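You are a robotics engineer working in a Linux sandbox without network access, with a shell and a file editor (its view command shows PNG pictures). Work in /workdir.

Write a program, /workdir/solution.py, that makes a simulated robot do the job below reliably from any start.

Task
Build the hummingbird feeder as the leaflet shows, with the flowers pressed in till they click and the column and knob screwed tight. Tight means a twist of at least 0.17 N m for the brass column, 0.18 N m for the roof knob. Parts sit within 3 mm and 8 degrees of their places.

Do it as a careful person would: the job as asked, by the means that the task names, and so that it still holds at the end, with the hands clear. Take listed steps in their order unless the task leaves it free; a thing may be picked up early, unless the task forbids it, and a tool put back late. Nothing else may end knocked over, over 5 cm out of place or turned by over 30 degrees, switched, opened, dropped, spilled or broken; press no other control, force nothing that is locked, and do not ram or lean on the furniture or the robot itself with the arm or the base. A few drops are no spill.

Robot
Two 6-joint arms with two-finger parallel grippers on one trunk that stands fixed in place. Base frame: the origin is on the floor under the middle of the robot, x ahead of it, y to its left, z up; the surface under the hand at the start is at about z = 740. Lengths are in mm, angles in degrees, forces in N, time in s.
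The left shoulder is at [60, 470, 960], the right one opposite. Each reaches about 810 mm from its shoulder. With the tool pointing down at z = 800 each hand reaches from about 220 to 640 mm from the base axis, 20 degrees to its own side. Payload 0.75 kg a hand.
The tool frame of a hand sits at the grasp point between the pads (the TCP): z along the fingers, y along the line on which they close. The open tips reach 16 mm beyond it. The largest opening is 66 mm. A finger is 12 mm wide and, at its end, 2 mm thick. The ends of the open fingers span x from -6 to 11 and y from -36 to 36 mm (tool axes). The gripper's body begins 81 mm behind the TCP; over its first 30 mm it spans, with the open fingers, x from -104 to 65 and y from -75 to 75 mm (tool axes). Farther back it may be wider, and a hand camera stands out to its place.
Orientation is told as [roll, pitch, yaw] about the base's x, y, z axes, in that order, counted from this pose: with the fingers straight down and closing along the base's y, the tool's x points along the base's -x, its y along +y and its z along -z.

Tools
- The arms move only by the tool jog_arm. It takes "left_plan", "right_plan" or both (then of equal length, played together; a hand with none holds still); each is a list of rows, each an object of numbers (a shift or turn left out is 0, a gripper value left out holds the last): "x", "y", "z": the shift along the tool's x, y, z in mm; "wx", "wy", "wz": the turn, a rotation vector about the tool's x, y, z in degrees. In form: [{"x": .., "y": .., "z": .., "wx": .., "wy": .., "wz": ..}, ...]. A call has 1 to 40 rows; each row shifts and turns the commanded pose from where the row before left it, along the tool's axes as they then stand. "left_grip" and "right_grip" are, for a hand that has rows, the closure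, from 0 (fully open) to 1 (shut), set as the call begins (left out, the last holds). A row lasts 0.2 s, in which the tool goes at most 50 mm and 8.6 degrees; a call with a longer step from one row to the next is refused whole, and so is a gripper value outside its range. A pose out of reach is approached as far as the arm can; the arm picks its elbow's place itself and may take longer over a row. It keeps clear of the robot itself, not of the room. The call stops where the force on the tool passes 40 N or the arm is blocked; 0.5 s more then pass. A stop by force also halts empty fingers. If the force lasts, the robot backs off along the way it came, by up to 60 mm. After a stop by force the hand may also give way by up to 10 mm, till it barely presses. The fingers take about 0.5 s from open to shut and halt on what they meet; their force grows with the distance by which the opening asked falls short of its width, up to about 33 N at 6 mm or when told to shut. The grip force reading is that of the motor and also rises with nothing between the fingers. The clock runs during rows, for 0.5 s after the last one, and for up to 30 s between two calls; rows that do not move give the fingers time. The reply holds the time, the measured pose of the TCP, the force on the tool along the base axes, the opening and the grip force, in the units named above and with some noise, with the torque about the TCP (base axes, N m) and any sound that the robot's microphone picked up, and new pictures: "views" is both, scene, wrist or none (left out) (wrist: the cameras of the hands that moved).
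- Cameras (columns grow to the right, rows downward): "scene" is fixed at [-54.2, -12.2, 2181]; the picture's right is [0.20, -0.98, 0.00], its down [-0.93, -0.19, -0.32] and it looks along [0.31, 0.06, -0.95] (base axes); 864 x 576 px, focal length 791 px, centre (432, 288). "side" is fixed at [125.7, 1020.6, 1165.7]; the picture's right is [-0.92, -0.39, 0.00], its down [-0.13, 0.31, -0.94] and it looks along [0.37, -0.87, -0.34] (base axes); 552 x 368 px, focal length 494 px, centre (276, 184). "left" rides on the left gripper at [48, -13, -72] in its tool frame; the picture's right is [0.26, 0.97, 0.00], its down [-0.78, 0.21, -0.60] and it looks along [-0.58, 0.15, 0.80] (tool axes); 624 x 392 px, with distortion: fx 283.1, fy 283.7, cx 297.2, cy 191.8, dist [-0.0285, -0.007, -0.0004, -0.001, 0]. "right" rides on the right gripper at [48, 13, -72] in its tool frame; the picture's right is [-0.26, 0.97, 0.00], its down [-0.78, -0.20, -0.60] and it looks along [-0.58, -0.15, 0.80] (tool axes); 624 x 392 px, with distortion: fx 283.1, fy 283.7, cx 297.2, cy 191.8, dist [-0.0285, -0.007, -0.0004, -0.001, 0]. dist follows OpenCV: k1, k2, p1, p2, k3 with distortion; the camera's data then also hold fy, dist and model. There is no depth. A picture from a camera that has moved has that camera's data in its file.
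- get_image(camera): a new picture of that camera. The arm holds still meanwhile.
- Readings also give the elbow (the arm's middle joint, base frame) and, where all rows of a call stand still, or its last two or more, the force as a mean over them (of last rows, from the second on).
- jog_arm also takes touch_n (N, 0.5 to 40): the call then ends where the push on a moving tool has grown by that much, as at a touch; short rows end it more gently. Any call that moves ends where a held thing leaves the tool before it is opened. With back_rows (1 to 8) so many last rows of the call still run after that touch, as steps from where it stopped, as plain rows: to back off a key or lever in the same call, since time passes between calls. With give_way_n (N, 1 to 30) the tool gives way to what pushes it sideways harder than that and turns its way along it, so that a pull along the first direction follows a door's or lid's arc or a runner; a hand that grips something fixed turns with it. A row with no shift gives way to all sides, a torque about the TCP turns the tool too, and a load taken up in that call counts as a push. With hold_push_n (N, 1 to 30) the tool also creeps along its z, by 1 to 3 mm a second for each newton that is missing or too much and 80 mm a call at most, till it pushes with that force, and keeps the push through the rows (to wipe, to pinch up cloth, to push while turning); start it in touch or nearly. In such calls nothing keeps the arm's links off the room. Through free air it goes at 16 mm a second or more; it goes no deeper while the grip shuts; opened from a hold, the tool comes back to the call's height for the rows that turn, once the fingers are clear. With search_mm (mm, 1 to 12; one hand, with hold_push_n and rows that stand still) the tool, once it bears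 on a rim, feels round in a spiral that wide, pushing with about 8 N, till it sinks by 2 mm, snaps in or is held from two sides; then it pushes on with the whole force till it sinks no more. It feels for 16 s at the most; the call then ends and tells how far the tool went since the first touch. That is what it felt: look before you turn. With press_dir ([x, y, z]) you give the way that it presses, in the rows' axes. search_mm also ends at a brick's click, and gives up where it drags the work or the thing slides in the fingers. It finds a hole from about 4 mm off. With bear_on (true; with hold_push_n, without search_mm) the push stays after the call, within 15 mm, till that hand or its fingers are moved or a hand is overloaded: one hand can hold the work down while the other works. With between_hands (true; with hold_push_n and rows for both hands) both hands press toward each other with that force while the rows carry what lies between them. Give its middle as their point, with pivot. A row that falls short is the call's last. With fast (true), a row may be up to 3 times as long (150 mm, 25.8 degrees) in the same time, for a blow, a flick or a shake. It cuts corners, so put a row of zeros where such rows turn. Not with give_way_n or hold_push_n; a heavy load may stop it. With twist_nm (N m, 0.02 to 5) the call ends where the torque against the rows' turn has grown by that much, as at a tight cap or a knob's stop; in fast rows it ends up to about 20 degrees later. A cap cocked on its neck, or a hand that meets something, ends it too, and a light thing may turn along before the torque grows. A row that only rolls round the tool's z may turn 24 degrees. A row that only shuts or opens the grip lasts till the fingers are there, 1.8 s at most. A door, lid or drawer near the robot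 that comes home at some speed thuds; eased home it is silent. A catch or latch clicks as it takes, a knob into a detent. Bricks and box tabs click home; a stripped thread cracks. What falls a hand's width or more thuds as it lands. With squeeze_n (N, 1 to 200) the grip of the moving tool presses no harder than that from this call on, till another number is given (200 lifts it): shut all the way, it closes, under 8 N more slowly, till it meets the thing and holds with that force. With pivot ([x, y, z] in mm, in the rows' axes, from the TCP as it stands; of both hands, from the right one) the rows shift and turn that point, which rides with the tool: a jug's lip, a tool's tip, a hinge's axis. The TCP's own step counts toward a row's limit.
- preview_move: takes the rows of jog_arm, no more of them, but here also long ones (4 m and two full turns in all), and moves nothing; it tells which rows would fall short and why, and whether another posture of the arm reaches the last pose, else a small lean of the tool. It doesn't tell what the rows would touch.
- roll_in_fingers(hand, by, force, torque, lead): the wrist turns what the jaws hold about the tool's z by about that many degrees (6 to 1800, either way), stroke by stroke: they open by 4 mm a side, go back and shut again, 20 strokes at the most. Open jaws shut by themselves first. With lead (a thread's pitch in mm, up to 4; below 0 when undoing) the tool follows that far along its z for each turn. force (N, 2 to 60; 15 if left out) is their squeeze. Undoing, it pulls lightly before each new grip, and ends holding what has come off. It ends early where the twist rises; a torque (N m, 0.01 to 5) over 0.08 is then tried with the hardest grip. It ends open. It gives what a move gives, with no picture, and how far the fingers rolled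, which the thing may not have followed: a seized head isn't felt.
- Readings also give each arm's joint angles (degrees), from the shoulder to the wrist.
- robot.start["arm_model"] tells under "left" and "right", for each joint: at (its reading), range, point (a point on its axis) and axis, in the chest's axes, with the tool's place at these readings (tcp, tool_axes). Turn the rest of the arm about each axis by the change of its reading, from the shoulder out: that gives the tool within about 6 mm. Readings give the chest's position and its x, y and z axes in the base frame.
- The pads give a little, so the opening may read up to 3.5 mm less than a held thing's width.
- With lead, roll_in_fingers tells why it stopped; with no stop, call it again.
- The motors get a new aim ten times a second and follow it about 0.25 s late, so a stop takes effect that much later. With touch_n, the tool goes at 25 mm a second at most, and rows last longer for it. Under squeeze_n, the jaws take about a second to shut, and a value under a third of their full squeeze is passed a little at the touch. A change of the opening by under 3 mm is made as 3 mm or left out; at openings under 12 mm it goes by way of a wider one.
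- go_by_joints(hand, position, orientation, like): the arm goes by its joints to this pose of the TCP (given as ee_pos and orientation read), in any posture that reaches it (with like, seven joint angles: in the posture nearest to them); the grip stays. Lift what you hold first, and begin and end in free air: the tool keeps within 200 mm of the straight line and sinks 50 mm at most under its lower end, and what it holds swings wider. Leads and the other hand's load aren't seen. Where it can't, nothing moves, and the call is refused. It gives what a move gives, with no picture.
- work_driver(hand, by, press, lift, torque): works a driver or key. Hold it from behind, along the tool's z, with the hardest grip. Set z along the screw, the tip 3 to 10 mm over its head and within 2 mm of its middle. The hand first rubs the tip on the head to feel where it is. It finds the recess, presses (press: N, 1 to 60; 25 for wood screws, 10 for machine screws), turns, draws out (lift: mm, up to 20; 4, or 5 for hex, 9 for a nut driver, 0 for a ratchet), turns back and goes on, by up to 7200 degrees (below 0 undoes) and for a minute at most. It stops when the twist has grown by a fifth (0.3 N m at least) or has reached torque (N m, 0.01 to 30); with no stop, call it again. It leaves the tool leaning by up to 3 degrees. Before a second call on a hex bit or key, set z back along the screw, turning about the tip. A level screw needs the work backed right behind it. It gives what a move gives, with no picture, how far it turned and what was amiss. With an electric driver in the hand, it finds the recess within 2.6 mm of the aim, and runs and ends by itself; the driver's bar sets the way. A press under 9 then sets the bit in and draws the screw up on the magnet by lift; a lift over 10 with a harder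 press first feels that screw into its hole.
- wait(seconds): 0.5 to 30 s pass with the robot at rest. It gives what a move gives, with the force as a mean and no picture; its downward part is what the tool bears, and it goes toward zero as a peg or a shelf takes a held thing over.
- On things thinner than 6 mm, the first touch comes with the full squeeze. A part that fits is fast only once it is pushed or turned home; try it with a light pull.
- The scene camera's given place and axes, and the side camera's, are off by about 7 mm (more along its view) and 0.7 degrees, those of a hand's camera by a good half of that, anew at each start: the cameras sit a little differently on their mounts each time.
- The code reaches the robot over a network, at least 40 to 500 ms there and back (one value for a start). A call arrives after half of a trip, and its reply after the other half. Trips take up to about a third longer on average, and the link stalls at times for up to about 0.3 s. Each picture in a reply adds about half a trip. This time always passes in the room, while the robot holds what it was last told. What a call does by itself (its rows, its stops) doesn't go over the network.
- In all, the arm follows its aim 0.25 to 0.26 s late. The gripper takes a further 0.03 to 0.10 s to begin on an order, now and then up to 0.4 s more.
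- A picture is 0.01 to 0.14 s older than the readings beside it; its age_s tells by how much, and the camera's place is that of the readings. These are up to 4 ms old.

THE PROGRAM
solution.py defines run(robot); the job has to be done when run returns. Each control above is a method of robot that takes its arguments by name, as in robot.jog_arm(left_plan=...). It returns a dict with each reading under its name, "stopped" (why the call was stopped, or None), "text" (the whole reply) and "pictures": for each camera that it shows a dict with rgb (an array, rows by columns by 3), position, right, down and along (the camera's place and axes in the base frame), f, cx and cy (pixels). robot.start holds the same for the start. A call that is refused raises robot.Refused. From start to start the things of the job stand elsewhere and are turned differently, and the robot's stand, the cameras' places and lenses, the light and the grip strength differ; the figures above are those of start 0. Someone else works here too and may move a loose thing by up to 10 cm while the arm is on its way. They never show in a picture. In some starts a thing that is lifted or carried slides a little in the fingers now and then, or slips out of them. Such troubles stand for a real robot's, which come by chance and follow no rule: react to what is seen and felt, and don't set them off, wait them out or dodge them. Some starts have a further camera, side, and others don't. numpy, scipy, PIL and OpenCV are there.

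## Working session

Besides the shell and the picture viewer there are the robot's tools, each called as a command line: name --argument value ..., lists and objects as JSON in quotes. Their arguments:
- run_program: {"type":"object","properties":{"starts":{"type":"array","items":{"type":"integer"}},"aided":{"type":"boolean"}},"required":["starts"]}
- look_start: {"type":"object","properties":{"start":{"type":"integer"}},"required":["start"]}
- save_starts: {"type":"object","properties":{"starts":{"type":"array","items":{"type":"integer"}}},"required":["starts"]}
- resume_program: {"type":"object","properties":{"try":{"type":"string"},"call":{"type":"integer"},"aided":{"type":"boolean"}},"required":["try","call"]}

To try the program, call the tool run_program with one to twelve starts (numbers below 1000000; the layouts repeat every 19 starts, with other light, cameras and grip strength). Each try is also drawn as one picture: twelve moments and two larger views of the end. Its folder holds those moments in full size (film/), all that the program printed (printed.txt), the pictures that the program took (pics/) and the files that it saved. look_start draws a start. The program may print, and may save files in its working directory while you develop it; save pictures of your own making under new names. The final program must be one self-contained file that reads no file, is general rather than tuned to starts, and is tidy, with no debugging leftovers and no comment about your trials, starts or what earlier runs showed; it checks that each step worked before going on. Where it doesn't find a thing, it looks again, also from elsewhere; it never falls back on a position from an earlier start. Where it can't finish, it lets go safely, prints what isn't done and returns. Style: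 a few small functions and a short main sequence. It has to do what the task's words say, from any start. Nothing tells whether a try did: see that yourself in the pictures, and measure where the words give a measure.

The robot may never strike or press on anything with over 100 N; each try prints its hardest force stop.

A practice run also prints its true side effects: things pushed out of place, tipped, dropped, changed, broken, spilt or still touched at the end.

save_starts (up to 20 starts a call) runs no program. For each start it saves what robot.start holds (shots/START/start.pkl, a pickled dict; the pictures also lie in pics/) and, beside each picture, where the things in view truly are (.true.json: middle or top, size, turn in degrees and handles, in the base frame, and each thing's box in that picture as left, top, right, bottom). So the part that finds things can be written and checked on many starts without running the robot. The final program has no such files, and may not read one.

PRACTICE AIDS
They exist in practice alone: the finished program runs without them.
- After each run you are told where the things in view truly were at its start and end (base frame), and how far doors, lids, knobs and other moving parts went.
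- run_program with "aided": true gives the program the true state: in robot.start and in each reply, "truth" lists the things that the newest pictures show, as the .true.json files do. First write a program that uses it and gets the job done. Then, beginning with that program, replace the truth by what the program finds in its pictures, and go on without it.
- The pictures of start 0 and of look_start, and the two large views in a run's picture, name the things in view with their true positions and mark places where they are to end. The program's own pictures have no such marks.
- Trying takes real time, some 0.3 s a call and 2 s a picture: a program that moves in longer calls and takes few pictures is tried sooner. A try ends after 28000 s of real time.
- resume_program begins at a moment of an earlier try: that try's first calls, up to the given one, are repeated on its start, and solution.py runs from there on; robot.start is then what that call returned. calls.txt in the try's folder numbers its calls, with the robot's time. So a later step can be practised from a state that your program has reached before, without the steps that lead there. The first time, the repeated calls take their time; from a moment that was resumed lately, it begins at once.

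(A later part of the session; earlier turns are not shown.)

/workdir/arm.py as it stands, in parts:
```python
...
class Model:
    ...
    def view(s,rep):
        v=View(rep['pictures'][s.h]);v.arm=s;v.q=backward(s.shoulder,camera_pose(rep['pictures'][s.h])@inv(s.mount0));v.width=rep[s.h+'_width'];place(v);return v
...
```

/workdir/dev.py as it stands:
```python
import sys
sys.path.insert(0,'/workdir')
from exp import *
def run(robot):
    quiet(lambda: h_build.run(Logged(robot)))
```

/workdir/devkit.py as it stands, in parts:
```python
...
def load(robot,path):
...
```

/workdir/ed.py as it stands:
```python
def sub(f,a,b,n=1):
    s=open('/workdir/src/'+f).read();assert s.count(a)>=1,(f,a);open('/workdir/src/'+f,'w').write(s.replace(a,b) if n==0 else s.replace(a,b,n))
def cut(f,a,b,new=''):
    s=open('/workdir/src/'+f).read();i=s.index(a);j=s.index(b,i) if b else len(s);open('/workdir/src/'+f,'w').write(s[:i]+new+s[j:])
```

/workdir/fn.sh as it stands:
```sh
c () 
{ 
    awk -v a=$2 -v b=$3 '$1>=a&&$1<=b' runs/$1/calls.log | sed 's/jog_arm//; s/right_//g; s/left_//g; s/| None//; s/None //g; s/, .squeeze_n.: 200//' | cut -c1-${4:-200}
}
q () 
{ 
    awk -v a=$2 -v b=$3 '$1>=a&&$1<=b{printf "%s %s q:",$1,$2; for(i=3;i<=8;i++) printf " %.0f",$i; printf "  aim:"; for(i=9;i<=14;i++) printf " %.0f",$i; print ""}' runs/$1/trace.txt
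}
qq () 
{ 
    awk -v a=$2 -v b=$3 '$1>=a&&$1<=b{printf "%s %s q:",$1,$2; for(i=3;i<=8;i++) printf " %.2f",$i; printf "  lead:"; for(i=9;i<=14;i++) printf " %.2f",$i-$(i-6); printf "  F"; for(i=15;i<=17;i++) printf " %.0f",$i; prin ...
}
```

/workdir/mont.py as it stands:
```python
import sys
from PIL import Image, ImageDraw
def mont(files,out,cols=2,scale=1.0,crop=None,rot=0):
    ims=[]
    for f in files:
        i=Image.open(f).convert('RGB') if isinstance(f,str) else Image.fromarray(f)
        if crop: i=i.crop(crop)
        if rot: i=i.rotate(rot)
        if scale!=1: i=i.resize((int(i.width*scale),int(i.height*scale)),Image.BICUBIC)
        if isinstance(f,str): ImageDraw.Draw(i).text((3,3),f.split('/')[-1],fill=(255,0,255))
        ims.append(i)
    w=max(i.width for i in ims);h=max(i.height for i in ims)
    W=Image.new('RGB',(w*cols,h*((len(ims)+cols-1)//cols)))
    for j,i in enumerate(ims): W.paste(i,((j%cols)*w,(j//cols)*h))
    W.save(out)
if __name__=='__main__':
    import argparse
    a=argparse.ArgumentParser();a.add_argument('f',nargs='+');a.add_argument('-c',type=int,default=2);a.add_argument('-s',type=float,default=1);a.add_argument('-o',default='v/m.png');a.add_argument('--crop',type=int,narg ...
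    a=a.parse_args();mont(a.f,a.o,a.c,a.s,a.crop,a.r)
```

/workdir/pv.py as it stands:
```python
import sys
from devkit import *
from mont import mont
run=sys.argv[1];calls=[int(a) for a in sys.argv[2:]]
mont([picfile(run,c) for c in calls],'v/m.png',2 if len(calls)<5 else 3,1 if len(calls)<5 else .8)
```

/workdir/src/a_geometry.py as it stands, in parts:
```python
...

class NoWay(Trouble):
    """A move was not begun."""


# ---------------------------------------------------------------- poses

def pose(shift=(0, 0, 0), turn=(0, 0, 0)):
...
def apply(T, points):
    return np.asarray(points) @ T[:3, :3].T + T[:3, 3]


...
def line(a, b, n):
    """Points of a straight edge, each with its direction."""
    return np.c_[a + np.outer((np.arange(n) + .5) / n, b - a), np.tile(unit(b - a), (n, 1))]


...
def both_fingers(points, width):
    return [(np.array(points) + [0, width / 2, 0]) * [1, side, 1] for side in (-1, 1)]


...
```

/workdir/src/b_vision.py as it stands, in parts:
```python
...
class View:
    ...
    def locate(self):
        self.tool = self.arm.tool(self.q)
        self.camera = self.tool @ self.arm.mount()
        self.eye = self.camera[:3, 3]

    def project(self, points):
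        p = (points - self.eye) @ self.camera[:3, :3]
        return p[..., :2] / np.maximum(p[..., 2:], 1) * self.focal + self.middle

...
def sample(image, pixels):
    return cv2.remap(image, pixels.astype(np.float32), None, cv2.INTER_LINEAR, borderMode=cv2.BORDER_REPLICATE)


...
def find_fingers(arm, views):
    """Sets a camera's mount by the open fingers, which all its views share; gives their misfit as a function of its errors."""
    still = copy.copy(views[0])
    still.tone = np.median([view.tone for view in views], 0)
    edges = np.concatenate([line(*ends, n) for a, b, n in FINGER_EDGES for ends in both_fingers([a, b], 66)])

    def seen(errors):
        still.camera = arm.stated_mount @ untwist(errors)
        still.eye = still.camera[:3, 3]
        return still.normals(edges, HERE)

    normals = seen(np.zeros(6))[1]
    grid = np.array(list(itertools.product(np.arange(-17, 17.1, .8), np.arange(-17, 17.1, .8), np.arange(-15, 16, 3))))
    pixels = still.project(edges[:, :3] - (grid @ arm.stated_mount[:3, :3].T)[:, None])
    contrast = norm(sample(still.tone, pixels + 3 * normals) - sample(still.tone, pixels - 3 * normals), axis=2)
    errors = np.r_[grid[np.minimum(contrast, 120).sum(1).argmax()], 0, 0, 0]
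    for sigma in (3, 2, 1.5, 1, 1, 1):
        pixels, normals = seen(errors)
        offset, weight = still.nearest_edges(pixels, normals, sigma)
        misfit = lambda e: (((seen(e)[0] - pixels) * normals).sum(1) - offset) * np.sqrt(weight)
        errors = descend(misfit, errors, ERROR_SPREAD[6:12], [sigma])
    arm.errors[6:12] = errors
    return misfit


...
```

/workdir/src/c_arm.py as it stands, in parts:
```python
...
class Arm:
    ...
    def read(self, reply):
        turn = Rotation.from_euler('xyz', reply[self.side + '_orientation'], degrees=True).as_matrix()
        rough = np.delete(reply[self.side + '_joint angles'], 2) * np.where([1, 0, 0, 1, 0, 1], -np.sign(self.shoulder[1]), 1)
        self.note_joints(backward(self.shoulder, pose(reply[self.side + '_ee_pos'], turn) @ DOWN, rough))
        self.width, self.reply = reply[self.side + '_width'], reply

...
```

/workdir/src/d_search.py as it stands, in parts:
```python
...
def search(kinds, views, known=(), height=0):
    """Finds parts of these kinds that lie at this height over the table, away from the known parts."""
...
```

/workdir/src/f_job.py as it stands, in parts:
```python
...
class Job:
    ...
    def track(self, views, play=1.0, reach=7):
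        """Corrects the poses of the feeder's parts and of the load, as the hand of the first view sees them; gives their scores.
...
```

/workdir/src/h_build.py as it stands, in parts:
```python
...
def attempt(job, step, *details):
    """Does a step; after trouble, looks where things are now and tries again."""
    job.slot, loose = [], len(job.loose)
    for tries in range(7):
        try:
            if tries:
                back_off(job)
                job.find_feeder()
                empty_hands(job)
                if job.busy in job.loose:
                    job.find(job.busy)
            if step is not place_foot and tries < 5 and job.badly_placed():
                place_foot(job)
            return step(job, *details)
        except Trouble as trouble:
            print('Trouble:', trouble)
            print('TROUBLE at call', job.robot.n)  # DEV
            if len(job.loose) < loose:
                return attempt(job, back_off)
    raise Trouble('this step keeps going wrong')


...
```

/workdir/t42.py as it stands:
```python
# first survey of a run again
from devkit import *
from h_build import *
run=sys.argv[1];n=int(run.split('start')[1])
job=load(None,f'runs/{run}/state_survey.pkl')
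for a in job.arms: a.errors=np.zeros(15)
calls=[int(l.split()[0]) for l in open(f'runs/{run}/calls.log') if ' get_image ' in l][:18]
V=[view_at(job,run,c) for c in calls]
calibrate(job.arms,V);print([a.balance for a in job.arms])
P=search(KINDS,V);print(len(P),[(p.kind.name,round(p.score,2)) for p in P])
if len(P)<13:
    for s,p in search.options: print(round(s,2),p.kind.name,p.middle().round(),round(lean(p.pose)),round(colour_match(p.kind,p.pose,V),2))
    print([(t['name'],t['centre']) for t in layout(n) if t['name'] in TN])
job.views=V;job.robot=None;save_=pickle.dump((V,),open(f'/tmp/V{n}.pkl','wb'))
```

View /workdir/v/m.png

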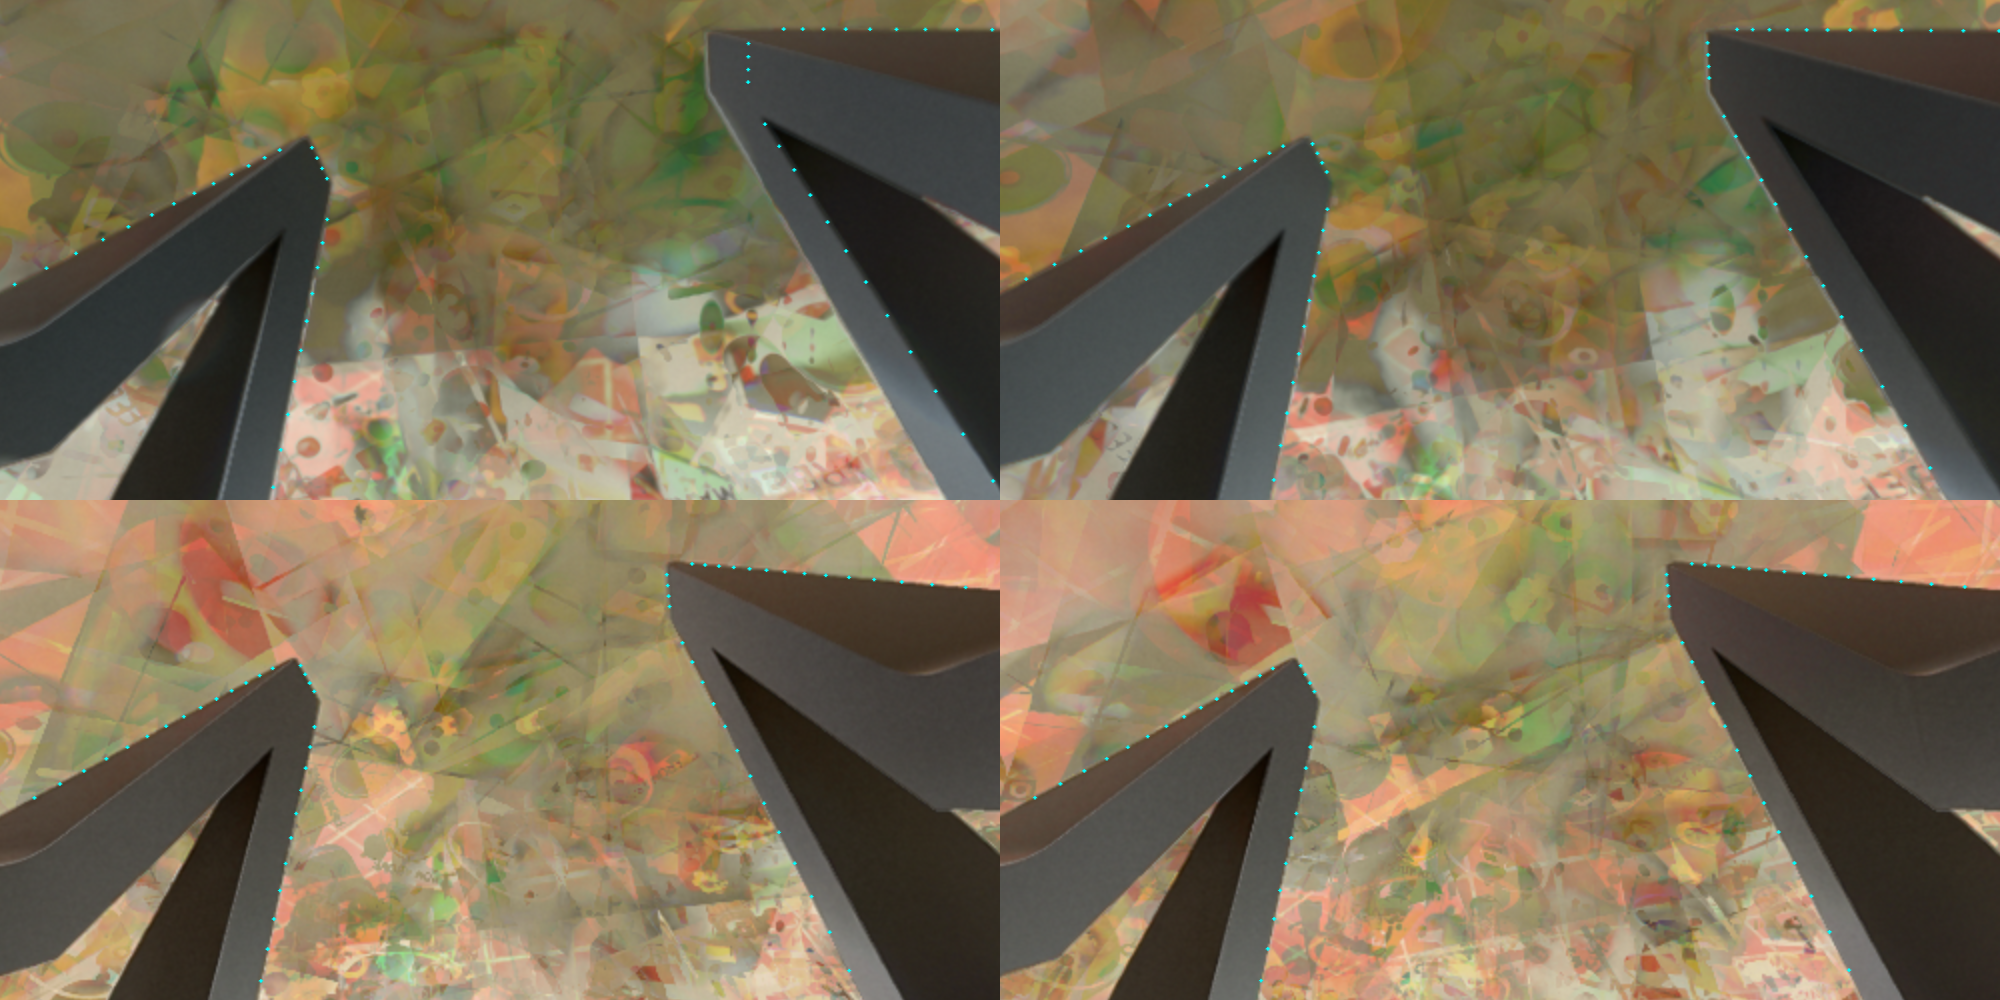

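```bash
cd /workdir; export OMP_NUM_THREADS=1 OPENBLAS_NUM_THREADS=1; cat > t44.py <<'E'
from devkit import *
from h_build import *
edges = np.concatenate([line(*ends, n) for a, b, n in FINGER_EDGES for ends in both_fingers([a, b], 66)])
grid = np.array(list(itertools.product(np.arange(-17, 17.1, .8), np.arange(-17, 17.1, .8), np.arange(-15, 16, 3))))
def test(V,arm,name):
    still=copy.copy(V[0]);still.camera=arm.stated_mount;still.eye=still.camera[:3,3]
    normals=still.normals(edges,HERE)[1]
    pixels = still.project(edges[:, :3] - (grid @ arm.stated_mount[:3, :3].T)[:, None])
    tones=np.array([v.tone for v in V]);med=np.median(tones,0);sd=tones.std(0)
    D=lambda im:norm(sample(im,pixels+3*normals)-sample(im,pixels-3*normals),axis=2)
    a,b=D(med),D(sd)
    ch=tones-tones.mean(3,keepdims=True);c=D(ch.std(0))
    out=[]
    true=norm((grid-arm.errors[6:9])*[1,1,.5],axis=1)<2.5
    for s in (np.minimum(a,120),np.minimum(a,120)+2*b,np.minimum(a,120)+4*c,np.minimum(a,80)+6*c,c):
        s=s.sum(1);out.append(s[true].max()/s[~true].max())
    print(name,arm.side[0],np.round(out,2),flush=True)
for f in sorted(glob.glob('runs/04[45]_start*/state_survey.pkl')):
    job=load(None,f)
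    for arm in job.arms: test([v for v in job.views if v.arm is arm],arm,f[5:16])
job=load(None,'runs/045_start24/state_survey.pkl');V=pickle.load(open('/tmp/V24.pkl','rb'))[0]
for arm in job.arms: test([v for v in V if v.arm.side==arm.side],arm,'first24')
E
python t44.py > /tmp/o.txt; tail -2 /tmp/o.txt; python - <<'E'
import re,numpy as np
A=np.array([re.search(r'\[(.*)\]',l)[1].split() for l in open('/tmp/o.txt')],float);print(np.sort(A,0)[:6]);print(np.median(A,0))
E
```

```text
first24 l [1.06 1.13 1.2  1.23 1.24]
first24 r [0.98 0.93 1.17 1.08 0.95]
[[0.97 0.93 1.04 1.03 0.94]
 [0.98 0.96 1.06 1.05 0.95]
 [0.98 1.04 1.07 1.05 0.96]
 [0.98 1.04 1.08 1.05 0.99]
 [0.99 1.04 1.08 1.06 0.99]
 [1.   1.04 1.09 1.06 1.  ]]
[1.13  1.12  1.2   1.18  1.105]
```

```bash
cd /workdir; export OMP_NUM_THREADS=1 OPENBLAS_NUM_THREADS=1; python - <<'E'
from ed import *
sub('b_vision.py','''    still = copy.copy(views[0])
    still.tone = np.median([view.tone for view in views], 0)
''','''    still, tones = copy.copy(views[0]), np.array([view.tone for view in views])
    still.tone, variety = np.median(tones, 0), (tones - tones.mean(3, keepdims=True)).std(0)
''')
sub('b_vision.py','''    contrast = norm(sample(still.tone, pixels + 3 * normals) - sample(still.tone, pixels - 3 * normals), axis=2)
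    errors = np.r_[grid[np.minimum(contrast, 120).sum(1).argmax()], 0, 0, 0]
''','''    contrast, change = (norm(sample(image, pixels + 3 * normals) - sample(image, pixels - 3 * normals), axis=2) for image in (still.tone, variety))
    errors = np.r_[grid[(np.minimum(contrast, 120) + 4 * change).sum(1).argmax()], 0, 0, 0]
''')
E
cat > t45.py <<'E'
from devkit import *
from h_build import *
for f in sorted(glob.glob('runs/04[45]_start*/state_survey.pkl')):
    job=load(None,f);o=[]
    for arm in job.arms:
        e=arm.errors.copy();find_fingers(arm,[v for v in job.views if v.arm is arm]);o.append(norm((arm.errors-e)[6:9]).round(1))
    print(*o,end=' | ')
E
python t45.py; python t42.py 045_start24 | head -3
```

```text
0.4 0.5 | 0.5 0.2 | 0.3 0.3 | 0.6 0.2 | 0.7 0.4 | 0.9 2.1 | 0.7 0.3 | 0.3 0.3 | 0.2 0.2 | 0.5 0.1 | 0.7 0.3 | 0.2 0.5 | 0.2 0.3 | 0.5 0.2 | 0.2 0.3 | 0.6 0.4 | 0.5 0.3 | 0.1 0.3 | 0.0 0.2 | 0.5 2.1 | 0.4 0.4 | 2.1 0.3 | calibration 2636 1072 557 0.116
[array([1.12, 0.97, 0.91], dtype=float32), array([1.07, 0.99, 0.93], dtype=float32)]
13 [('foot', np.float64(0.68)), ('ant moat', np.float64(0.8)), ('perch ring', np.float64(0.71)), ('basin', np.float64(0.76)), ('cover', np.float64(0.8)), ('roof', np.float64(0.71)), ('spacer', np.float64(0.8)), ('column', np.float64(0.62)), ('knob', np.float64(0.72)), ('flower', np.float64(0.75)), ('flower', np.float64(0.72)), ('flower', np.float64(0.71)), ('flower', np.float64(0.59))]
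```

```bash
cd /workdir; export OMP_NUM_THREADS=1 OPENBLAS_NUM_THREADS=1; cat > t46.py <<'E'
from devkit import *
from h_build import *
ims=[]
edges = np.concatenate([line(*ends, n) for p, b, n in FINGER_EDGES for ends in both_fingers([p, b], 66)])
for run,k in (('044_start17',1),('045_start32',1),('045_start36',0)):
    job=load(None,f'runs/{run}/state_survey.pkl');a=job.arms[k];W=[v for v in job.views if v.arm is a]
    im=cv2.resize(np.median([v.rgb for v in W],0).astype(np.uint8),None,fx=3,fy=3,interpolation=cv2.INTER_CUBIC)
    for col in ((0,255,255),(255,0,0)):
        print(run,a.errors[6:12].round(1));W[0].locate()
        for u in W[0].project(apply(W[0].tool,edges[:,:3])): cv2.circle(im,tuple((((u+.5)*3-.5)*16).astype(int)),20,col,-1,cv2.LINE_AA,4)
        find_fingers(a,W)
    ims.append(im[220:800,250:1650])
cv2.imwrite('v/m.png',np.vstack(ims)[...,::-1])
E
python t46.py
```

```text
044_start17 [ 2.8 -0.3 -0.6 -0.2 -0.4 -0.3]
044_start17 [ 2.2  0.2 -2.6 -0.2 -0.1 -0.2]
045_start32 [  0.6   4.  -10.    0.2   0.6   0. ]
045_start32 [  1.7   4.1 -11.7  -0.1   0.2   0.1]
045_start36 [ 4.4  1.3 -6.4 -0.2 -0.2 -0. ]
045_start36 [ 3.3  1.7 -8.1 -0.2  0.1 -0.2]
```

View /workdir/v/m.png

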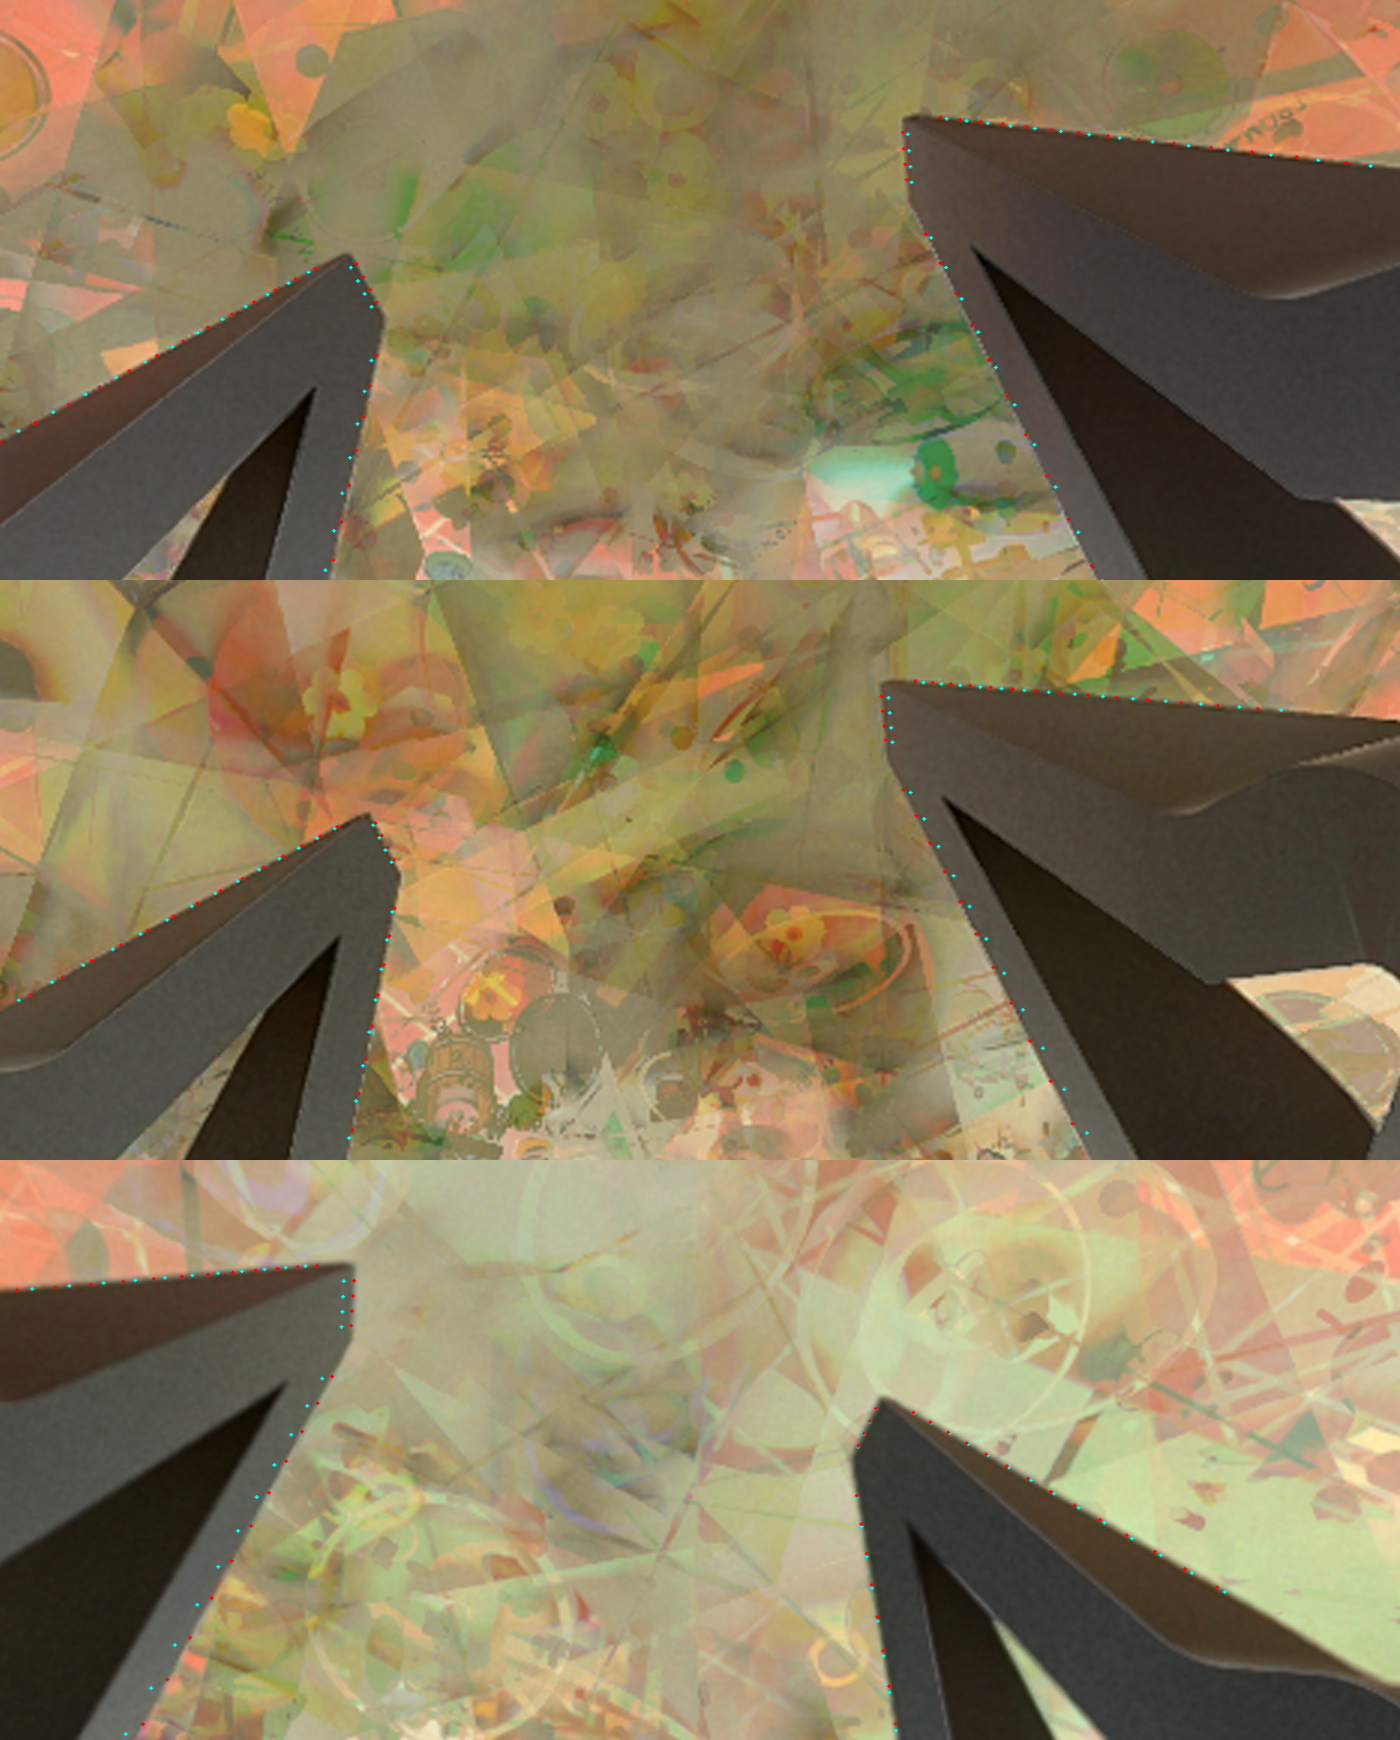

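```bash
cd /workdir; . ./fn.sh; grep -h "Trouble" runs/045_start*/log.txt | cut -c1-90 | sort | uniq -c | sort -rn; for r in 32 36; do grep -B7 -A1 "Trouble: the .* hand was stopped" runs/045_start$r/log.txt | grep -v "^   press" | cut -c1-220; done; c 045_start32 510 517; c 045_start32 607 613; c 045_start36 612 619
```

```text
      5 Trouble: the feeder is not where it was
      3 Trouble: the basin does not go in
      2 Trouble: the right hand was stopped: stopped in row 1 (right hand): the force on the tool 
      2 Trouble: the column is nowhere to be seen
      1 Trouble: the right hand was stopped: stopped in row 4 (right hand): the held thing left th
      1 Trouble: the right hand was stopped: stopped in row 3 (right hand): the force on the tool 
      1 Trouble: the right hand was stopped: stopped in row 1 (right hand): the held thing left th
      1 Trouble: the left hand was stopped: stopped in row 1 (left hand): the force on the tool pa
      1 Trouble: the flower is not in the fingers
      1 Trouble: the flower does not go in
      1 Trouble: the column is not where it was
      1 Trouble: the column does not sit at its place
      1 Trouble: something keeps the fingers from the flower
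  jog: right stopped in row 3 (right hand): the force on the tool passed its limit at 40 N (the readings are from after the stop); the commanded pose is now the measured one
Trouble: the right hand was stopped: stopped in row 3 (right hand): the force on the tool passed its limit at 40 N (the readings are from after the stop); the commanded pose is now the measured one
TROUBLE at call 516
--
  pull free 24.560838067430556 [-28.98  -7.76   0.  ]
  plan column right tilt -105 final [329. -54. 754.] cost 142 here 61
  seen [-0.76 -0.35  0.79 -0.39  0.21 -0.16] 0.78 0.74
  gripped 6.8 [0.2  0.64 1.59]
  plan column right tilt 55 final [374. 101. 908.] cost 28 here 14
  seen [ 0.8   0.86  0.51  1.41 -0.33 -0.19] 0.84 0.72
  jog: right stopped in row 1 (right hand): the force on the tool passed its limit at 40 N (the readings are from after the stop); the commanded pose is now the measured one
Trouble: the right hand was stopped: stopped in row 1 (right hand): the force on the tool passed its limit at 40 N (the readings are from after the stop); the commanded pose is now the measured one
TROUBLE at call 612
  top 0.7 0.39 0.5
== checkpoint 6 call 288 t 536
  plan cover right tilt 5 final [407. -65. 881.] cost 1 here 0
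  seen [-0.39  0.4   1.07 -0.34  0.01 -0.19] 0.89 0.65
  gripped 25.0 [ 1.19  0.4  -0.5 ]
  rebase right [ 0.2 -2.3  0.7 -0.  -0.3 -0.3]
  jog: right stopped in row 4 (right hand): the held thing left the tool; the commanded pose is now the measured one
Trouble: the right hand was stopped: stopped in row 4 (right hand): the held thing left the tool; the commanded pose is now the measured one
TROUBLE at call 306
--
  track [ 0.34 -1.95 -0.51  0.06 -0.03 -0.04] other [ 1.23  0.78 -0.57] [ 0.78  2.93 -0.99] [ 0.26  3.61 -0.97] hold  top [-0.1  0.3  0.4 -1.5] [0.71 0.85 0.   0.75 0.32 0.78]
  as expected? 0.2 [ 469.68 -472.59  753.81]
  table [(np.float64(0.32), array([ 397., -346.,  750.])), (np.float64(0.36), array([ 549., -622.,  761.])), (np.float64(0.85), array([ 440., -495.,  753.]))]
  found [('column', array([ 480.31, -486.37,  752.38]), 90, np.float64(0.85))]
  plan column right tilt -85 RELAY [ 561. -161.  751.] cost 58 here 0
  seen [ 0.24 -0.28 -0.11 -0.29  0.11 -0.14] 0.84 0.55
  jog: right stopped in row 1 (right hand): the force on the tool passed its limit at 40 N (the readings are from after the stop); the commanded pose is now the measured one
Trouble: the right hand was stopped: stopped in row 1 (right hand): the force on the tool passed its limit at 40 N (the readings are from after the stop); the commanded pose is now the measured one
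TROUBLE at call 618
510 858.6  {'plan': 3} | [337.9, 75.0, 899.2] [2.5, 30.1, -165.2] [2.7, 6.1, 21.8] [0.61, -0.11, 0.0] 25.5 32.6  
511 859.8  {'plan': 3} | [337.9, 75.0, 899.2] [2.5, 30.1, -165.2] [3.5, 6.6, 24.8] [0.62, -0.12, 0.07] 25.5 32.0  
512 861.0  {'plan': 3} | [337.8, 74.9, 899.1] [2.4, 30.1, -165.3] [5.6, 13.2, 30.7] [0.41, 0.01, -0.05] 25.5 32.7  
513 862.1  {'plan': 3} | [337.6, 74.7, 899.2] [2.5, 30.0, -165.3] [3.2, 3.7, 28.9] [0.76, -0.04, 0.06] 25.5 32.8  
514 863.3  {'plan': 3} | [337.5, 74.4, 899.3] [2.5, 30.1, -165.4] [6.0, 11.2, 32.9] [0.59, 0.03, -0.04] 25.5 32.6  
515 864.5  {'plan': 3} | [337.5, 74.4, 899.2] [2.5, 30.1, -165.4] [4.6, 8.0, 34.6] [0.81, -0.1, 0.04] 25.5 32.3  
516 865.7  {'plan': 3} | [337.9, 74.8, 899.5] [2.4, 30.2, -165.4] [-1.3, -3.3, 2.8] [0.12, 0.05, 0.08] 25.5 32.5 | stopped in row 3 (right hand): the force on the tool passed its limit at 40 N (the re
517 867.0  {'plan': 4} | [169.4, 147.4, 957.4] [-1.1, -54.2, -21.6] [0.2, -2.1, -2.4] [-0.05, 0.03, -0.11] 66.1 0.0  
607 1102.4 get_image {'camera': 'right'}  | taken
608 1103.6  {'plan': 2, 'grip': 0.3484848484848485} | [284.9, -106.1, 770.4] [0.7, 36.5, -86.4] [-3.0, -3.4, 2.7] [0.07, 0.09, 0.05] 42.9 0.0  
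609 1104.4  {'plan': 1} | [287.0, -105.6, 769.6] [0.6, 36.3, -87.5] [-2.6, -2.2, 1.6] [0.02, -0.05, -0.04] 42.9 0.0  
610 1105.4  {'plan': 2} | [286.6, -97.9, 762.2] [1.0, 36.8, -86.8] [-3.1, -3.5, 3.0] [0.06, 0.03, 0.06] 42.9 0.1  
611 1106.5  {'plan': 3} | [287.3, -89.9, 751.8] [1.5, 36.7, -85.9] [-4.3, -9.1, 8.5] [-0.03, 0.2, 0.23] 43.3 1.0  
612 1107.4  {'plan': 1, 'grip': 1.0} | [286.8, -89.5, 751.5] [1.1, 36.7, -86.3] [1.8, 0.7, 1.1] [0.0, -0.05, -0.11] 31.9 0.1 | stopped in row 1 (right hand): the force on the tool passed its limit at 
613 1108.2  {'plan': 1, 'grip': 0.0} | [328.9, 420.8, 1027.1] [-1.1, -1.1, -7.1] [-1.0, -0.3, -4.5] [0.01, -0.17, 0.0] 66.1 0.0  
612 1140.6 get_image {'camera': 'right'}  | taken
613 1142.0  {'plan': 2, 'grip': 0.3484848484848485} | [448.8, -491.1, 782.7] [0.1, -3.0, 15.2] [-4.9, -0.4, 1.1] [-0.03, 0.14, 0.03] 42.8 0.0  
614 1142.9  {'plan': 1} | [450.7, -490.9, 782.6] [0.3, -3.5, 15.9] [-4.2, 0.6, -1.1] [-0.02, 0.06, 0.04] 42.8 0.0  
615 1143.7  {'plan': 1} | [451.4, -491.5, 782.7] [0.2, -3.6, 15.7] [-0.1, 0.7, 0.0] [0.01, 0.14, -0.05] 42.8 0.1  
616 1144.8  {'plan': 2} | [452.0, -492.7, 772.3] [-0.3, -3.5, 15.5] [-4.4, -0.2, 2.6] [0.04, 0.11, -0.02] 42.8 0.0  
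617 1146.1  {'plan': 3} | [452.9, -492.6, 764.6] [-0.4, -3.5, 15.7] [-16.6, -1.2, 23.1] [0.43, 0.61, 0.19] 43.0 0.1  
618 1147.1  {'plan': 1, 'grip': 1.0} | [454.3, -488.1, 764.1] [-0.4, -3.8, 15.7] [2.5, -1.3, 1.4] [0.09, -0.16, -0.1] 33.5 0.1 | stopped in row 1 (right hand): the force on the tool passed its limit a
619 1148.0  {'plan': 1, 'grip': 0.0} | [326.3, 422.5, 1023.8] [1.4, -0.4, -8.6] [-0.2, 0.9, -4.6] [-0.05, -0.12, 0.0] 66.0 0.1  
```

```bash
cd /workdir; . ./fn.sh; python - <<'E'
import re,glob
for f in sorted(glob.glob('runs/04[45]_start*/log.txt')):
    L=open(f).read().split('\n');o=[]
    for i,l in enumerate(L):
        if l.startswith('   press') and not L[i+1].startswith('   press'):
            g=re.findall(r'\[([^\]]*)\]',l);gp=re.findall(r'\[([^\]]*)\]',L[i-1])
            n=0
            while L[i-n].startswith('   press'): n+=1
            o.append(f"{n}:{float(gp[-1].split(',')[2]):.0f}/{float(g[-1].split(',')[2]):.0f}z{float(g[0].split()[2]):.0f}")
    print(f[5:16],*o)
E
grep -n -B22 -A16 "TROUBLE at call 516" runs/045_start32/log.txt | cut -c1-170; python pv.py 045_start32 607 ; cp v/m.png v/a.png; python pv.py 045_start36 612; python -c "
import cv2,numpy as np
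cv2.imwrite('v/m.png',np.hstack([cv2.imread('v/a.png')[:,:624],cv2.imread('v/m.png')[:,:624]]))"
```

```text
044_start10 6:13/13z-4 6:15/15z-6 5:12/13z-6 10:24/28z-8
044_start11 8:22/25z-6 7:19/20z-2 8:22/22z-5 12:25/27z-6
044_start12 9:25/22z-7 7:20/24z-5 7:18/20z-4 8:24/29z-5
044_start13 9:21/25z-7 8:19/21z-5 8:17/18z-7 6:19/19z-3
044_start15 9:27/27z-5 8:17/25z-7 9:23/21z-6 10:26/29z-4
044_start17
044_start18 6:18/20z-2 6:17/18z-3 8:24/27z-6 8:26/27z-5
044_start19 6:17/18z-7 9:19/23z-6 5:14/18z-2 6:14/15z-6
044_start33 6:17/20z-6 8:18/20z-5 6:13/16z-3 6:17/18z-6
044_start6/ 6:16/21z-5 7:20/20z-6 10:24/28z-6 6:12/18z-3
044_start8/ 7:20/25z-7 11:24/25z-7 9:25/28z-7 7:18/20z-6
044_start9/ 9:23/26z-6 7:16/21z-6 8:21/22z-5 7:19/20z-4
045_start20 4:13/14z-2 7:15/16z-5 8:17/21z-7 8:22/25z-3
045_start21 8:24/28z-3 7:18/18z-4 7:14/19z-5 6:16/20z-6
045_start22 9:22/24z-5 8:20/23z-5 8:20/22z-6 10:19/23z-4
045_start23 8:20/21z-6 7:23/23z-3 6:15/18z-4 13:25/23z-5
045_start24
045_start26 6:16/22z-4 7:16/18z-5 9:23/29z-4 8:25/28z-3
045_start31 7:17/18z-6 9:14/18z-4 8:20/24z-3 6:17/18z-3
045_start32 6:18/20z-2 7:18/19z-6 7:14/16z-5 12:33/35z-2 14:25/24z-4
045_start35 8:21/23z-5 8:22/23z-5 7:21/19z-2 8:20/28z-7
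045_start36 11:31/32z-6 6:18/20z-2 8:21/26z-3 8:22/20z-4
145-== checkpoint 10 call 471 t 792
146-  plan flower right tilt -30 final [348.  72. 875.] cost 12 here 0
147-  seen [-0.04 -0.73  0.92 -0.15  0.22  1.57] 0.78 0.58
148-  gripped 25.8 [-0.42 -0.46 -0.64]
149-  hold [-0.23 -0.83 -1.43  0.24  5.1  -0.51] 0.75 25.8
150-  rebase left [-1.6  0.2 -0.1  2.   0.5 -2.3]
151-  track [-0.28  1.5   0.38  0.05  0.04 -1.99] other [ 0.53 -1.44 -0.92] [ 0.59 -2.5  -0.75] hold [ 0.19  0.05 -0.58  0.22 -1.48 -0.42] top [ 0.1  0.1  0.3 -2.7] [0.64
152-   peck [0.1 0.6 0.6] [-0.2 -0.2 -1.6] [-0.7 -1.5 -4.9] [-0.7 -2.1 -6.2] [-0.1 -2.8 -9. ] [2.1, -0.1, 1.9]
153-   press [-0.22  0.22 -0.47] [-0.6, -5.0, 4.9]
154-   press [-0.15  0.54 -0.88] [3.8, 5.7, 9.5]
155-   press [-0.15  0.64 -1.08] [3.5, 7.4, 13.2]
156-   press [-0.15  0.67 -1.56] [2.5, 4.0, 15.5]
157-   press [-0.15  0.7  -1.74] [4.9, 14.1, 20.4]
158-   press [-0.09  0.57 -1.76] [2.8, 5.1, 19.1]
159-   press [-0.1   0.47 -1.86] [2.7, 6.1, 21.8]
160-   press [-0.1   0.47 -1.86] [3.5, 6.6, 24.8]
161-   press [-0.2   0.39 -1.95] [5.6, 13.2, 30.7]
162-   press [-0.46  0.16 -1.85] [3.2, 3.7, 28.9]
163-   press [-0.51 -0.17 -1.78] [6.0, 11.2, 32.9]
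164-   press [-0.51 -0.18 -1.88] [4.6, 8.0, 34.6]
165-  jog: right stopped in row 3 (right hand): the force on the tool passed its limit at 40 N (the readings are from after the stop); the commanded pose is now the measu
166-Trouble: the right hand was stopped: stopped in row 3 (right hand): the force on the tool passed its limit at 40 N (the readings are from after the stop); the command
167:TROUBLE at call 516
168-  found feeder [373.01 102.53 740.83] 1.0 0.71
169-  track [ 0.34 -1.63  0.09 -0.01  0.05 -0.06] other [ 0.01  0.09 -0.09] [-0.2   1.27  1.02] [-0.32  1.87  0.64] hold  top [ 0.1  0.4  0.4 -0.8] [0.74 0.84 0.   0.8  0
170-  no view from left
171-  as expected? 0.35 [341.05  64.97 873.08]
172-  table [(np.float64(0.19), array([ 334., -411.,  758.])), (np.float64(0.3), array([ 387., -439.,  760.])), (np.float64(0.28), array([ 384., -436.,  757.])), (np.floa
173-  found []
174-  no view from right
175-  as expected? 0.53 [344.6   72.92 868.53]
176-  plan flower left tilt -5 final [345.  73. 869.] cost 81 here 34
177-  seen [ 0.98  0.36  0.06  0.35 -0.04 -5.01] 0.76 0.47
178-  gripped 26.2 [-0.36  0.43 -0.62]
179-   press [ 0.46  0.01 -0.  ] [1.7, -3.4, -0.1]
180-   press [-0.21  0.86 -0.7 ] [0.9, -0.7, 0.7]
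181-   press [-0.41  0.96 -1.3 ] [2.8, -3.9, 1.5]
182-   press [-0.56  1.   -1.4 ] [1.8, -3.9, 1.5]
183-   press [-0.86  1.35 -1.79] [2.6, -6.0, 4.8]
```

View /workdir/v/m.png

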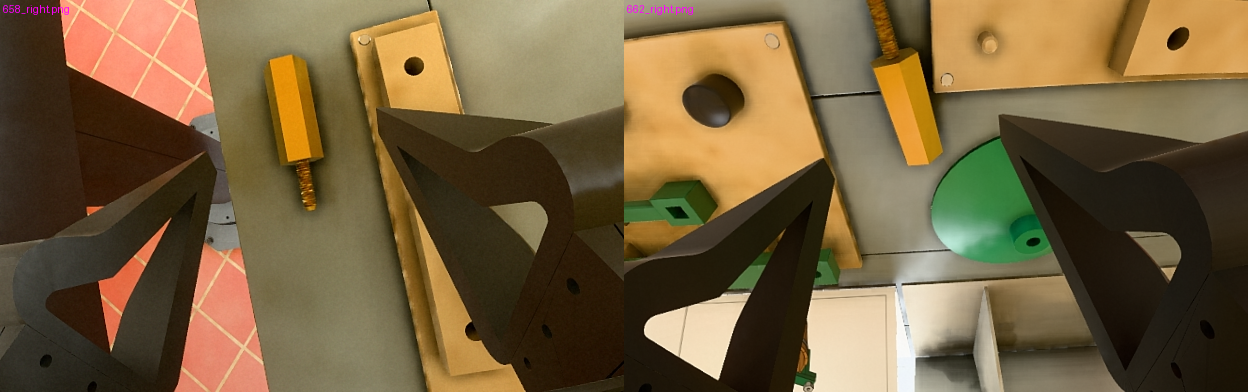

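```bash
cd /workdir; python - <<'E'
from ed import *
sub('a_geometry.py','''class NoWay(Trouble):
    """A move was not begun."""
''','''class NoWay(Trouble):
    """A move was not begun."""


MISHAPS = Trouble, ValueError, IndexError, cv2.error  # the last three come from pictures that show nothing to go by
''')
sub('h_build.py','''        except Trouble as trouble:
            print('Trouble:', trouble)
            print('TROUBLE at call', job.robot.n)  # DEV
''','''        except MISHAPS as trouble:
            print('Trouble:', trouble)
            print('TROUBLE at call', job.robot.n, '' if isinstance(trouble, Trouble) else __import__('traceback').format_exc())  # DEV
''')
sub('h_build.py','''        except Trouble as trouble:
            print('Trouble:', trouble)


def run''','''        except MISHAPS as trouble:
            print('Trouble:', trouble)


def run''')
sub('h_build.py','''    except Trouble as trouble:
        print(f'Giving''','''    except MISHAPS as trouble:
        print(f'Giving''')
E
cat exp.py; cp dev.py solution.py; python - <<'E'
from devkit import *
from h_build import *
import time
for f in ('runs/045_start21/state_9.pkl','runs/044_start18/state_2.pkl'):
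    job=load(None,f);V=job.shots;arm=V[0].arm;arm.load=job.busy;arm.q=V[0].q
    if job.busy in job.built: job.built.pop()
    t=time.time();job.track(V);print(time.time()-t)
    arm.load=None;job.track(V[:1]);job.track(V)
E
```

```text
from devkit import *
from h_build import *
import h_build,contextlib,traceback
h_build.save=save
def tr(R,name): return [(t['centre'],t['yaw'],t['tilt']) for t in R.truth if name in t['name']]
def quiet(f):
    with open('log.txt','w',buffering=1) as o, contextlib.redirect_stdout(o):
        try: f()
        except Exception: traceback.print_exc(file=o)
    L=open('log.txt').read().split('\n')
    print(*[l[:110] for l in L if l.startswith(('Trouble','Giving','The feeder')) or 'Error' in l][-8:],sep='\n')
def go_on(robot,path,n=None):
    R=Logged(robot);job=load(R,path)
    for a in job.arms: a.read(robot.start)
    k=path.split('_')[-1][:-4];k=0 if k=='survey' else int(k)
    for i,step in list(enumerate(STEPS))[k:n]:
        attempt(job,*step[1:]);save(job,i+1)
    clear_hands(job)
  track [0.47 0.75 0.75] [-0.1   0.79 -0.16  0.07 -0.    0.46] other [-2.4   2.26 -3.  ] [-2.01  1.91 -3.47] hold [-0.05  0.04  0.19  0.16  0.35  0.02] top [ 0.2 -0.2  0.4  1.7] [0.57 0.   0.   0.69 0.29 0.8  0.7 ]
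1.1475255489349365
  track [0.7] [-0.02  0.52 -0.13  0.11  0.25 -0.02] other hold  top [ 0.1  0.1  0.6 -0.1] [0.45 0.   0.   0.36 0.   0.73]
  track [0.5  0.77] [ 0.09  1.08 -0.3   0.01  0.05 -0.01] other [-2.41  2.25 -2.93] [-2.06  1.83 -3.3 ] hold  top [ 0.2 -0.2  0.5  0.1] [0.56 0.   0.   0.69 0.28 0.8 ]
  track [0.77 0.65 0.77] [-0.24 -0.69 -0.15 -0.09 -0.04 -0.02] other [ 0.99  0.61 -0.96] [ 0.98 -0.39  0.21] hold [ 0.12 -0.2  -0.3   0.16  0.31  0.2 ] top [-0.  -0.  -0.1 -0.3] [0.72 0.78]
0.44367265701293945
  track [0.17] [ 0.13 -0.1   0.04  0.   -0.    0.19] other hold  top [ 0.  -0.   0.   3.1] [0.17]Traceback (most recent call last):
  File "<stdin>", line 8, in <module>
  File "/workdir/src/f_job.py", line 151, in track
    raise Trouble('the feeder is not where it was')
a_geometry.Trouble: the feeder is not where it was
```

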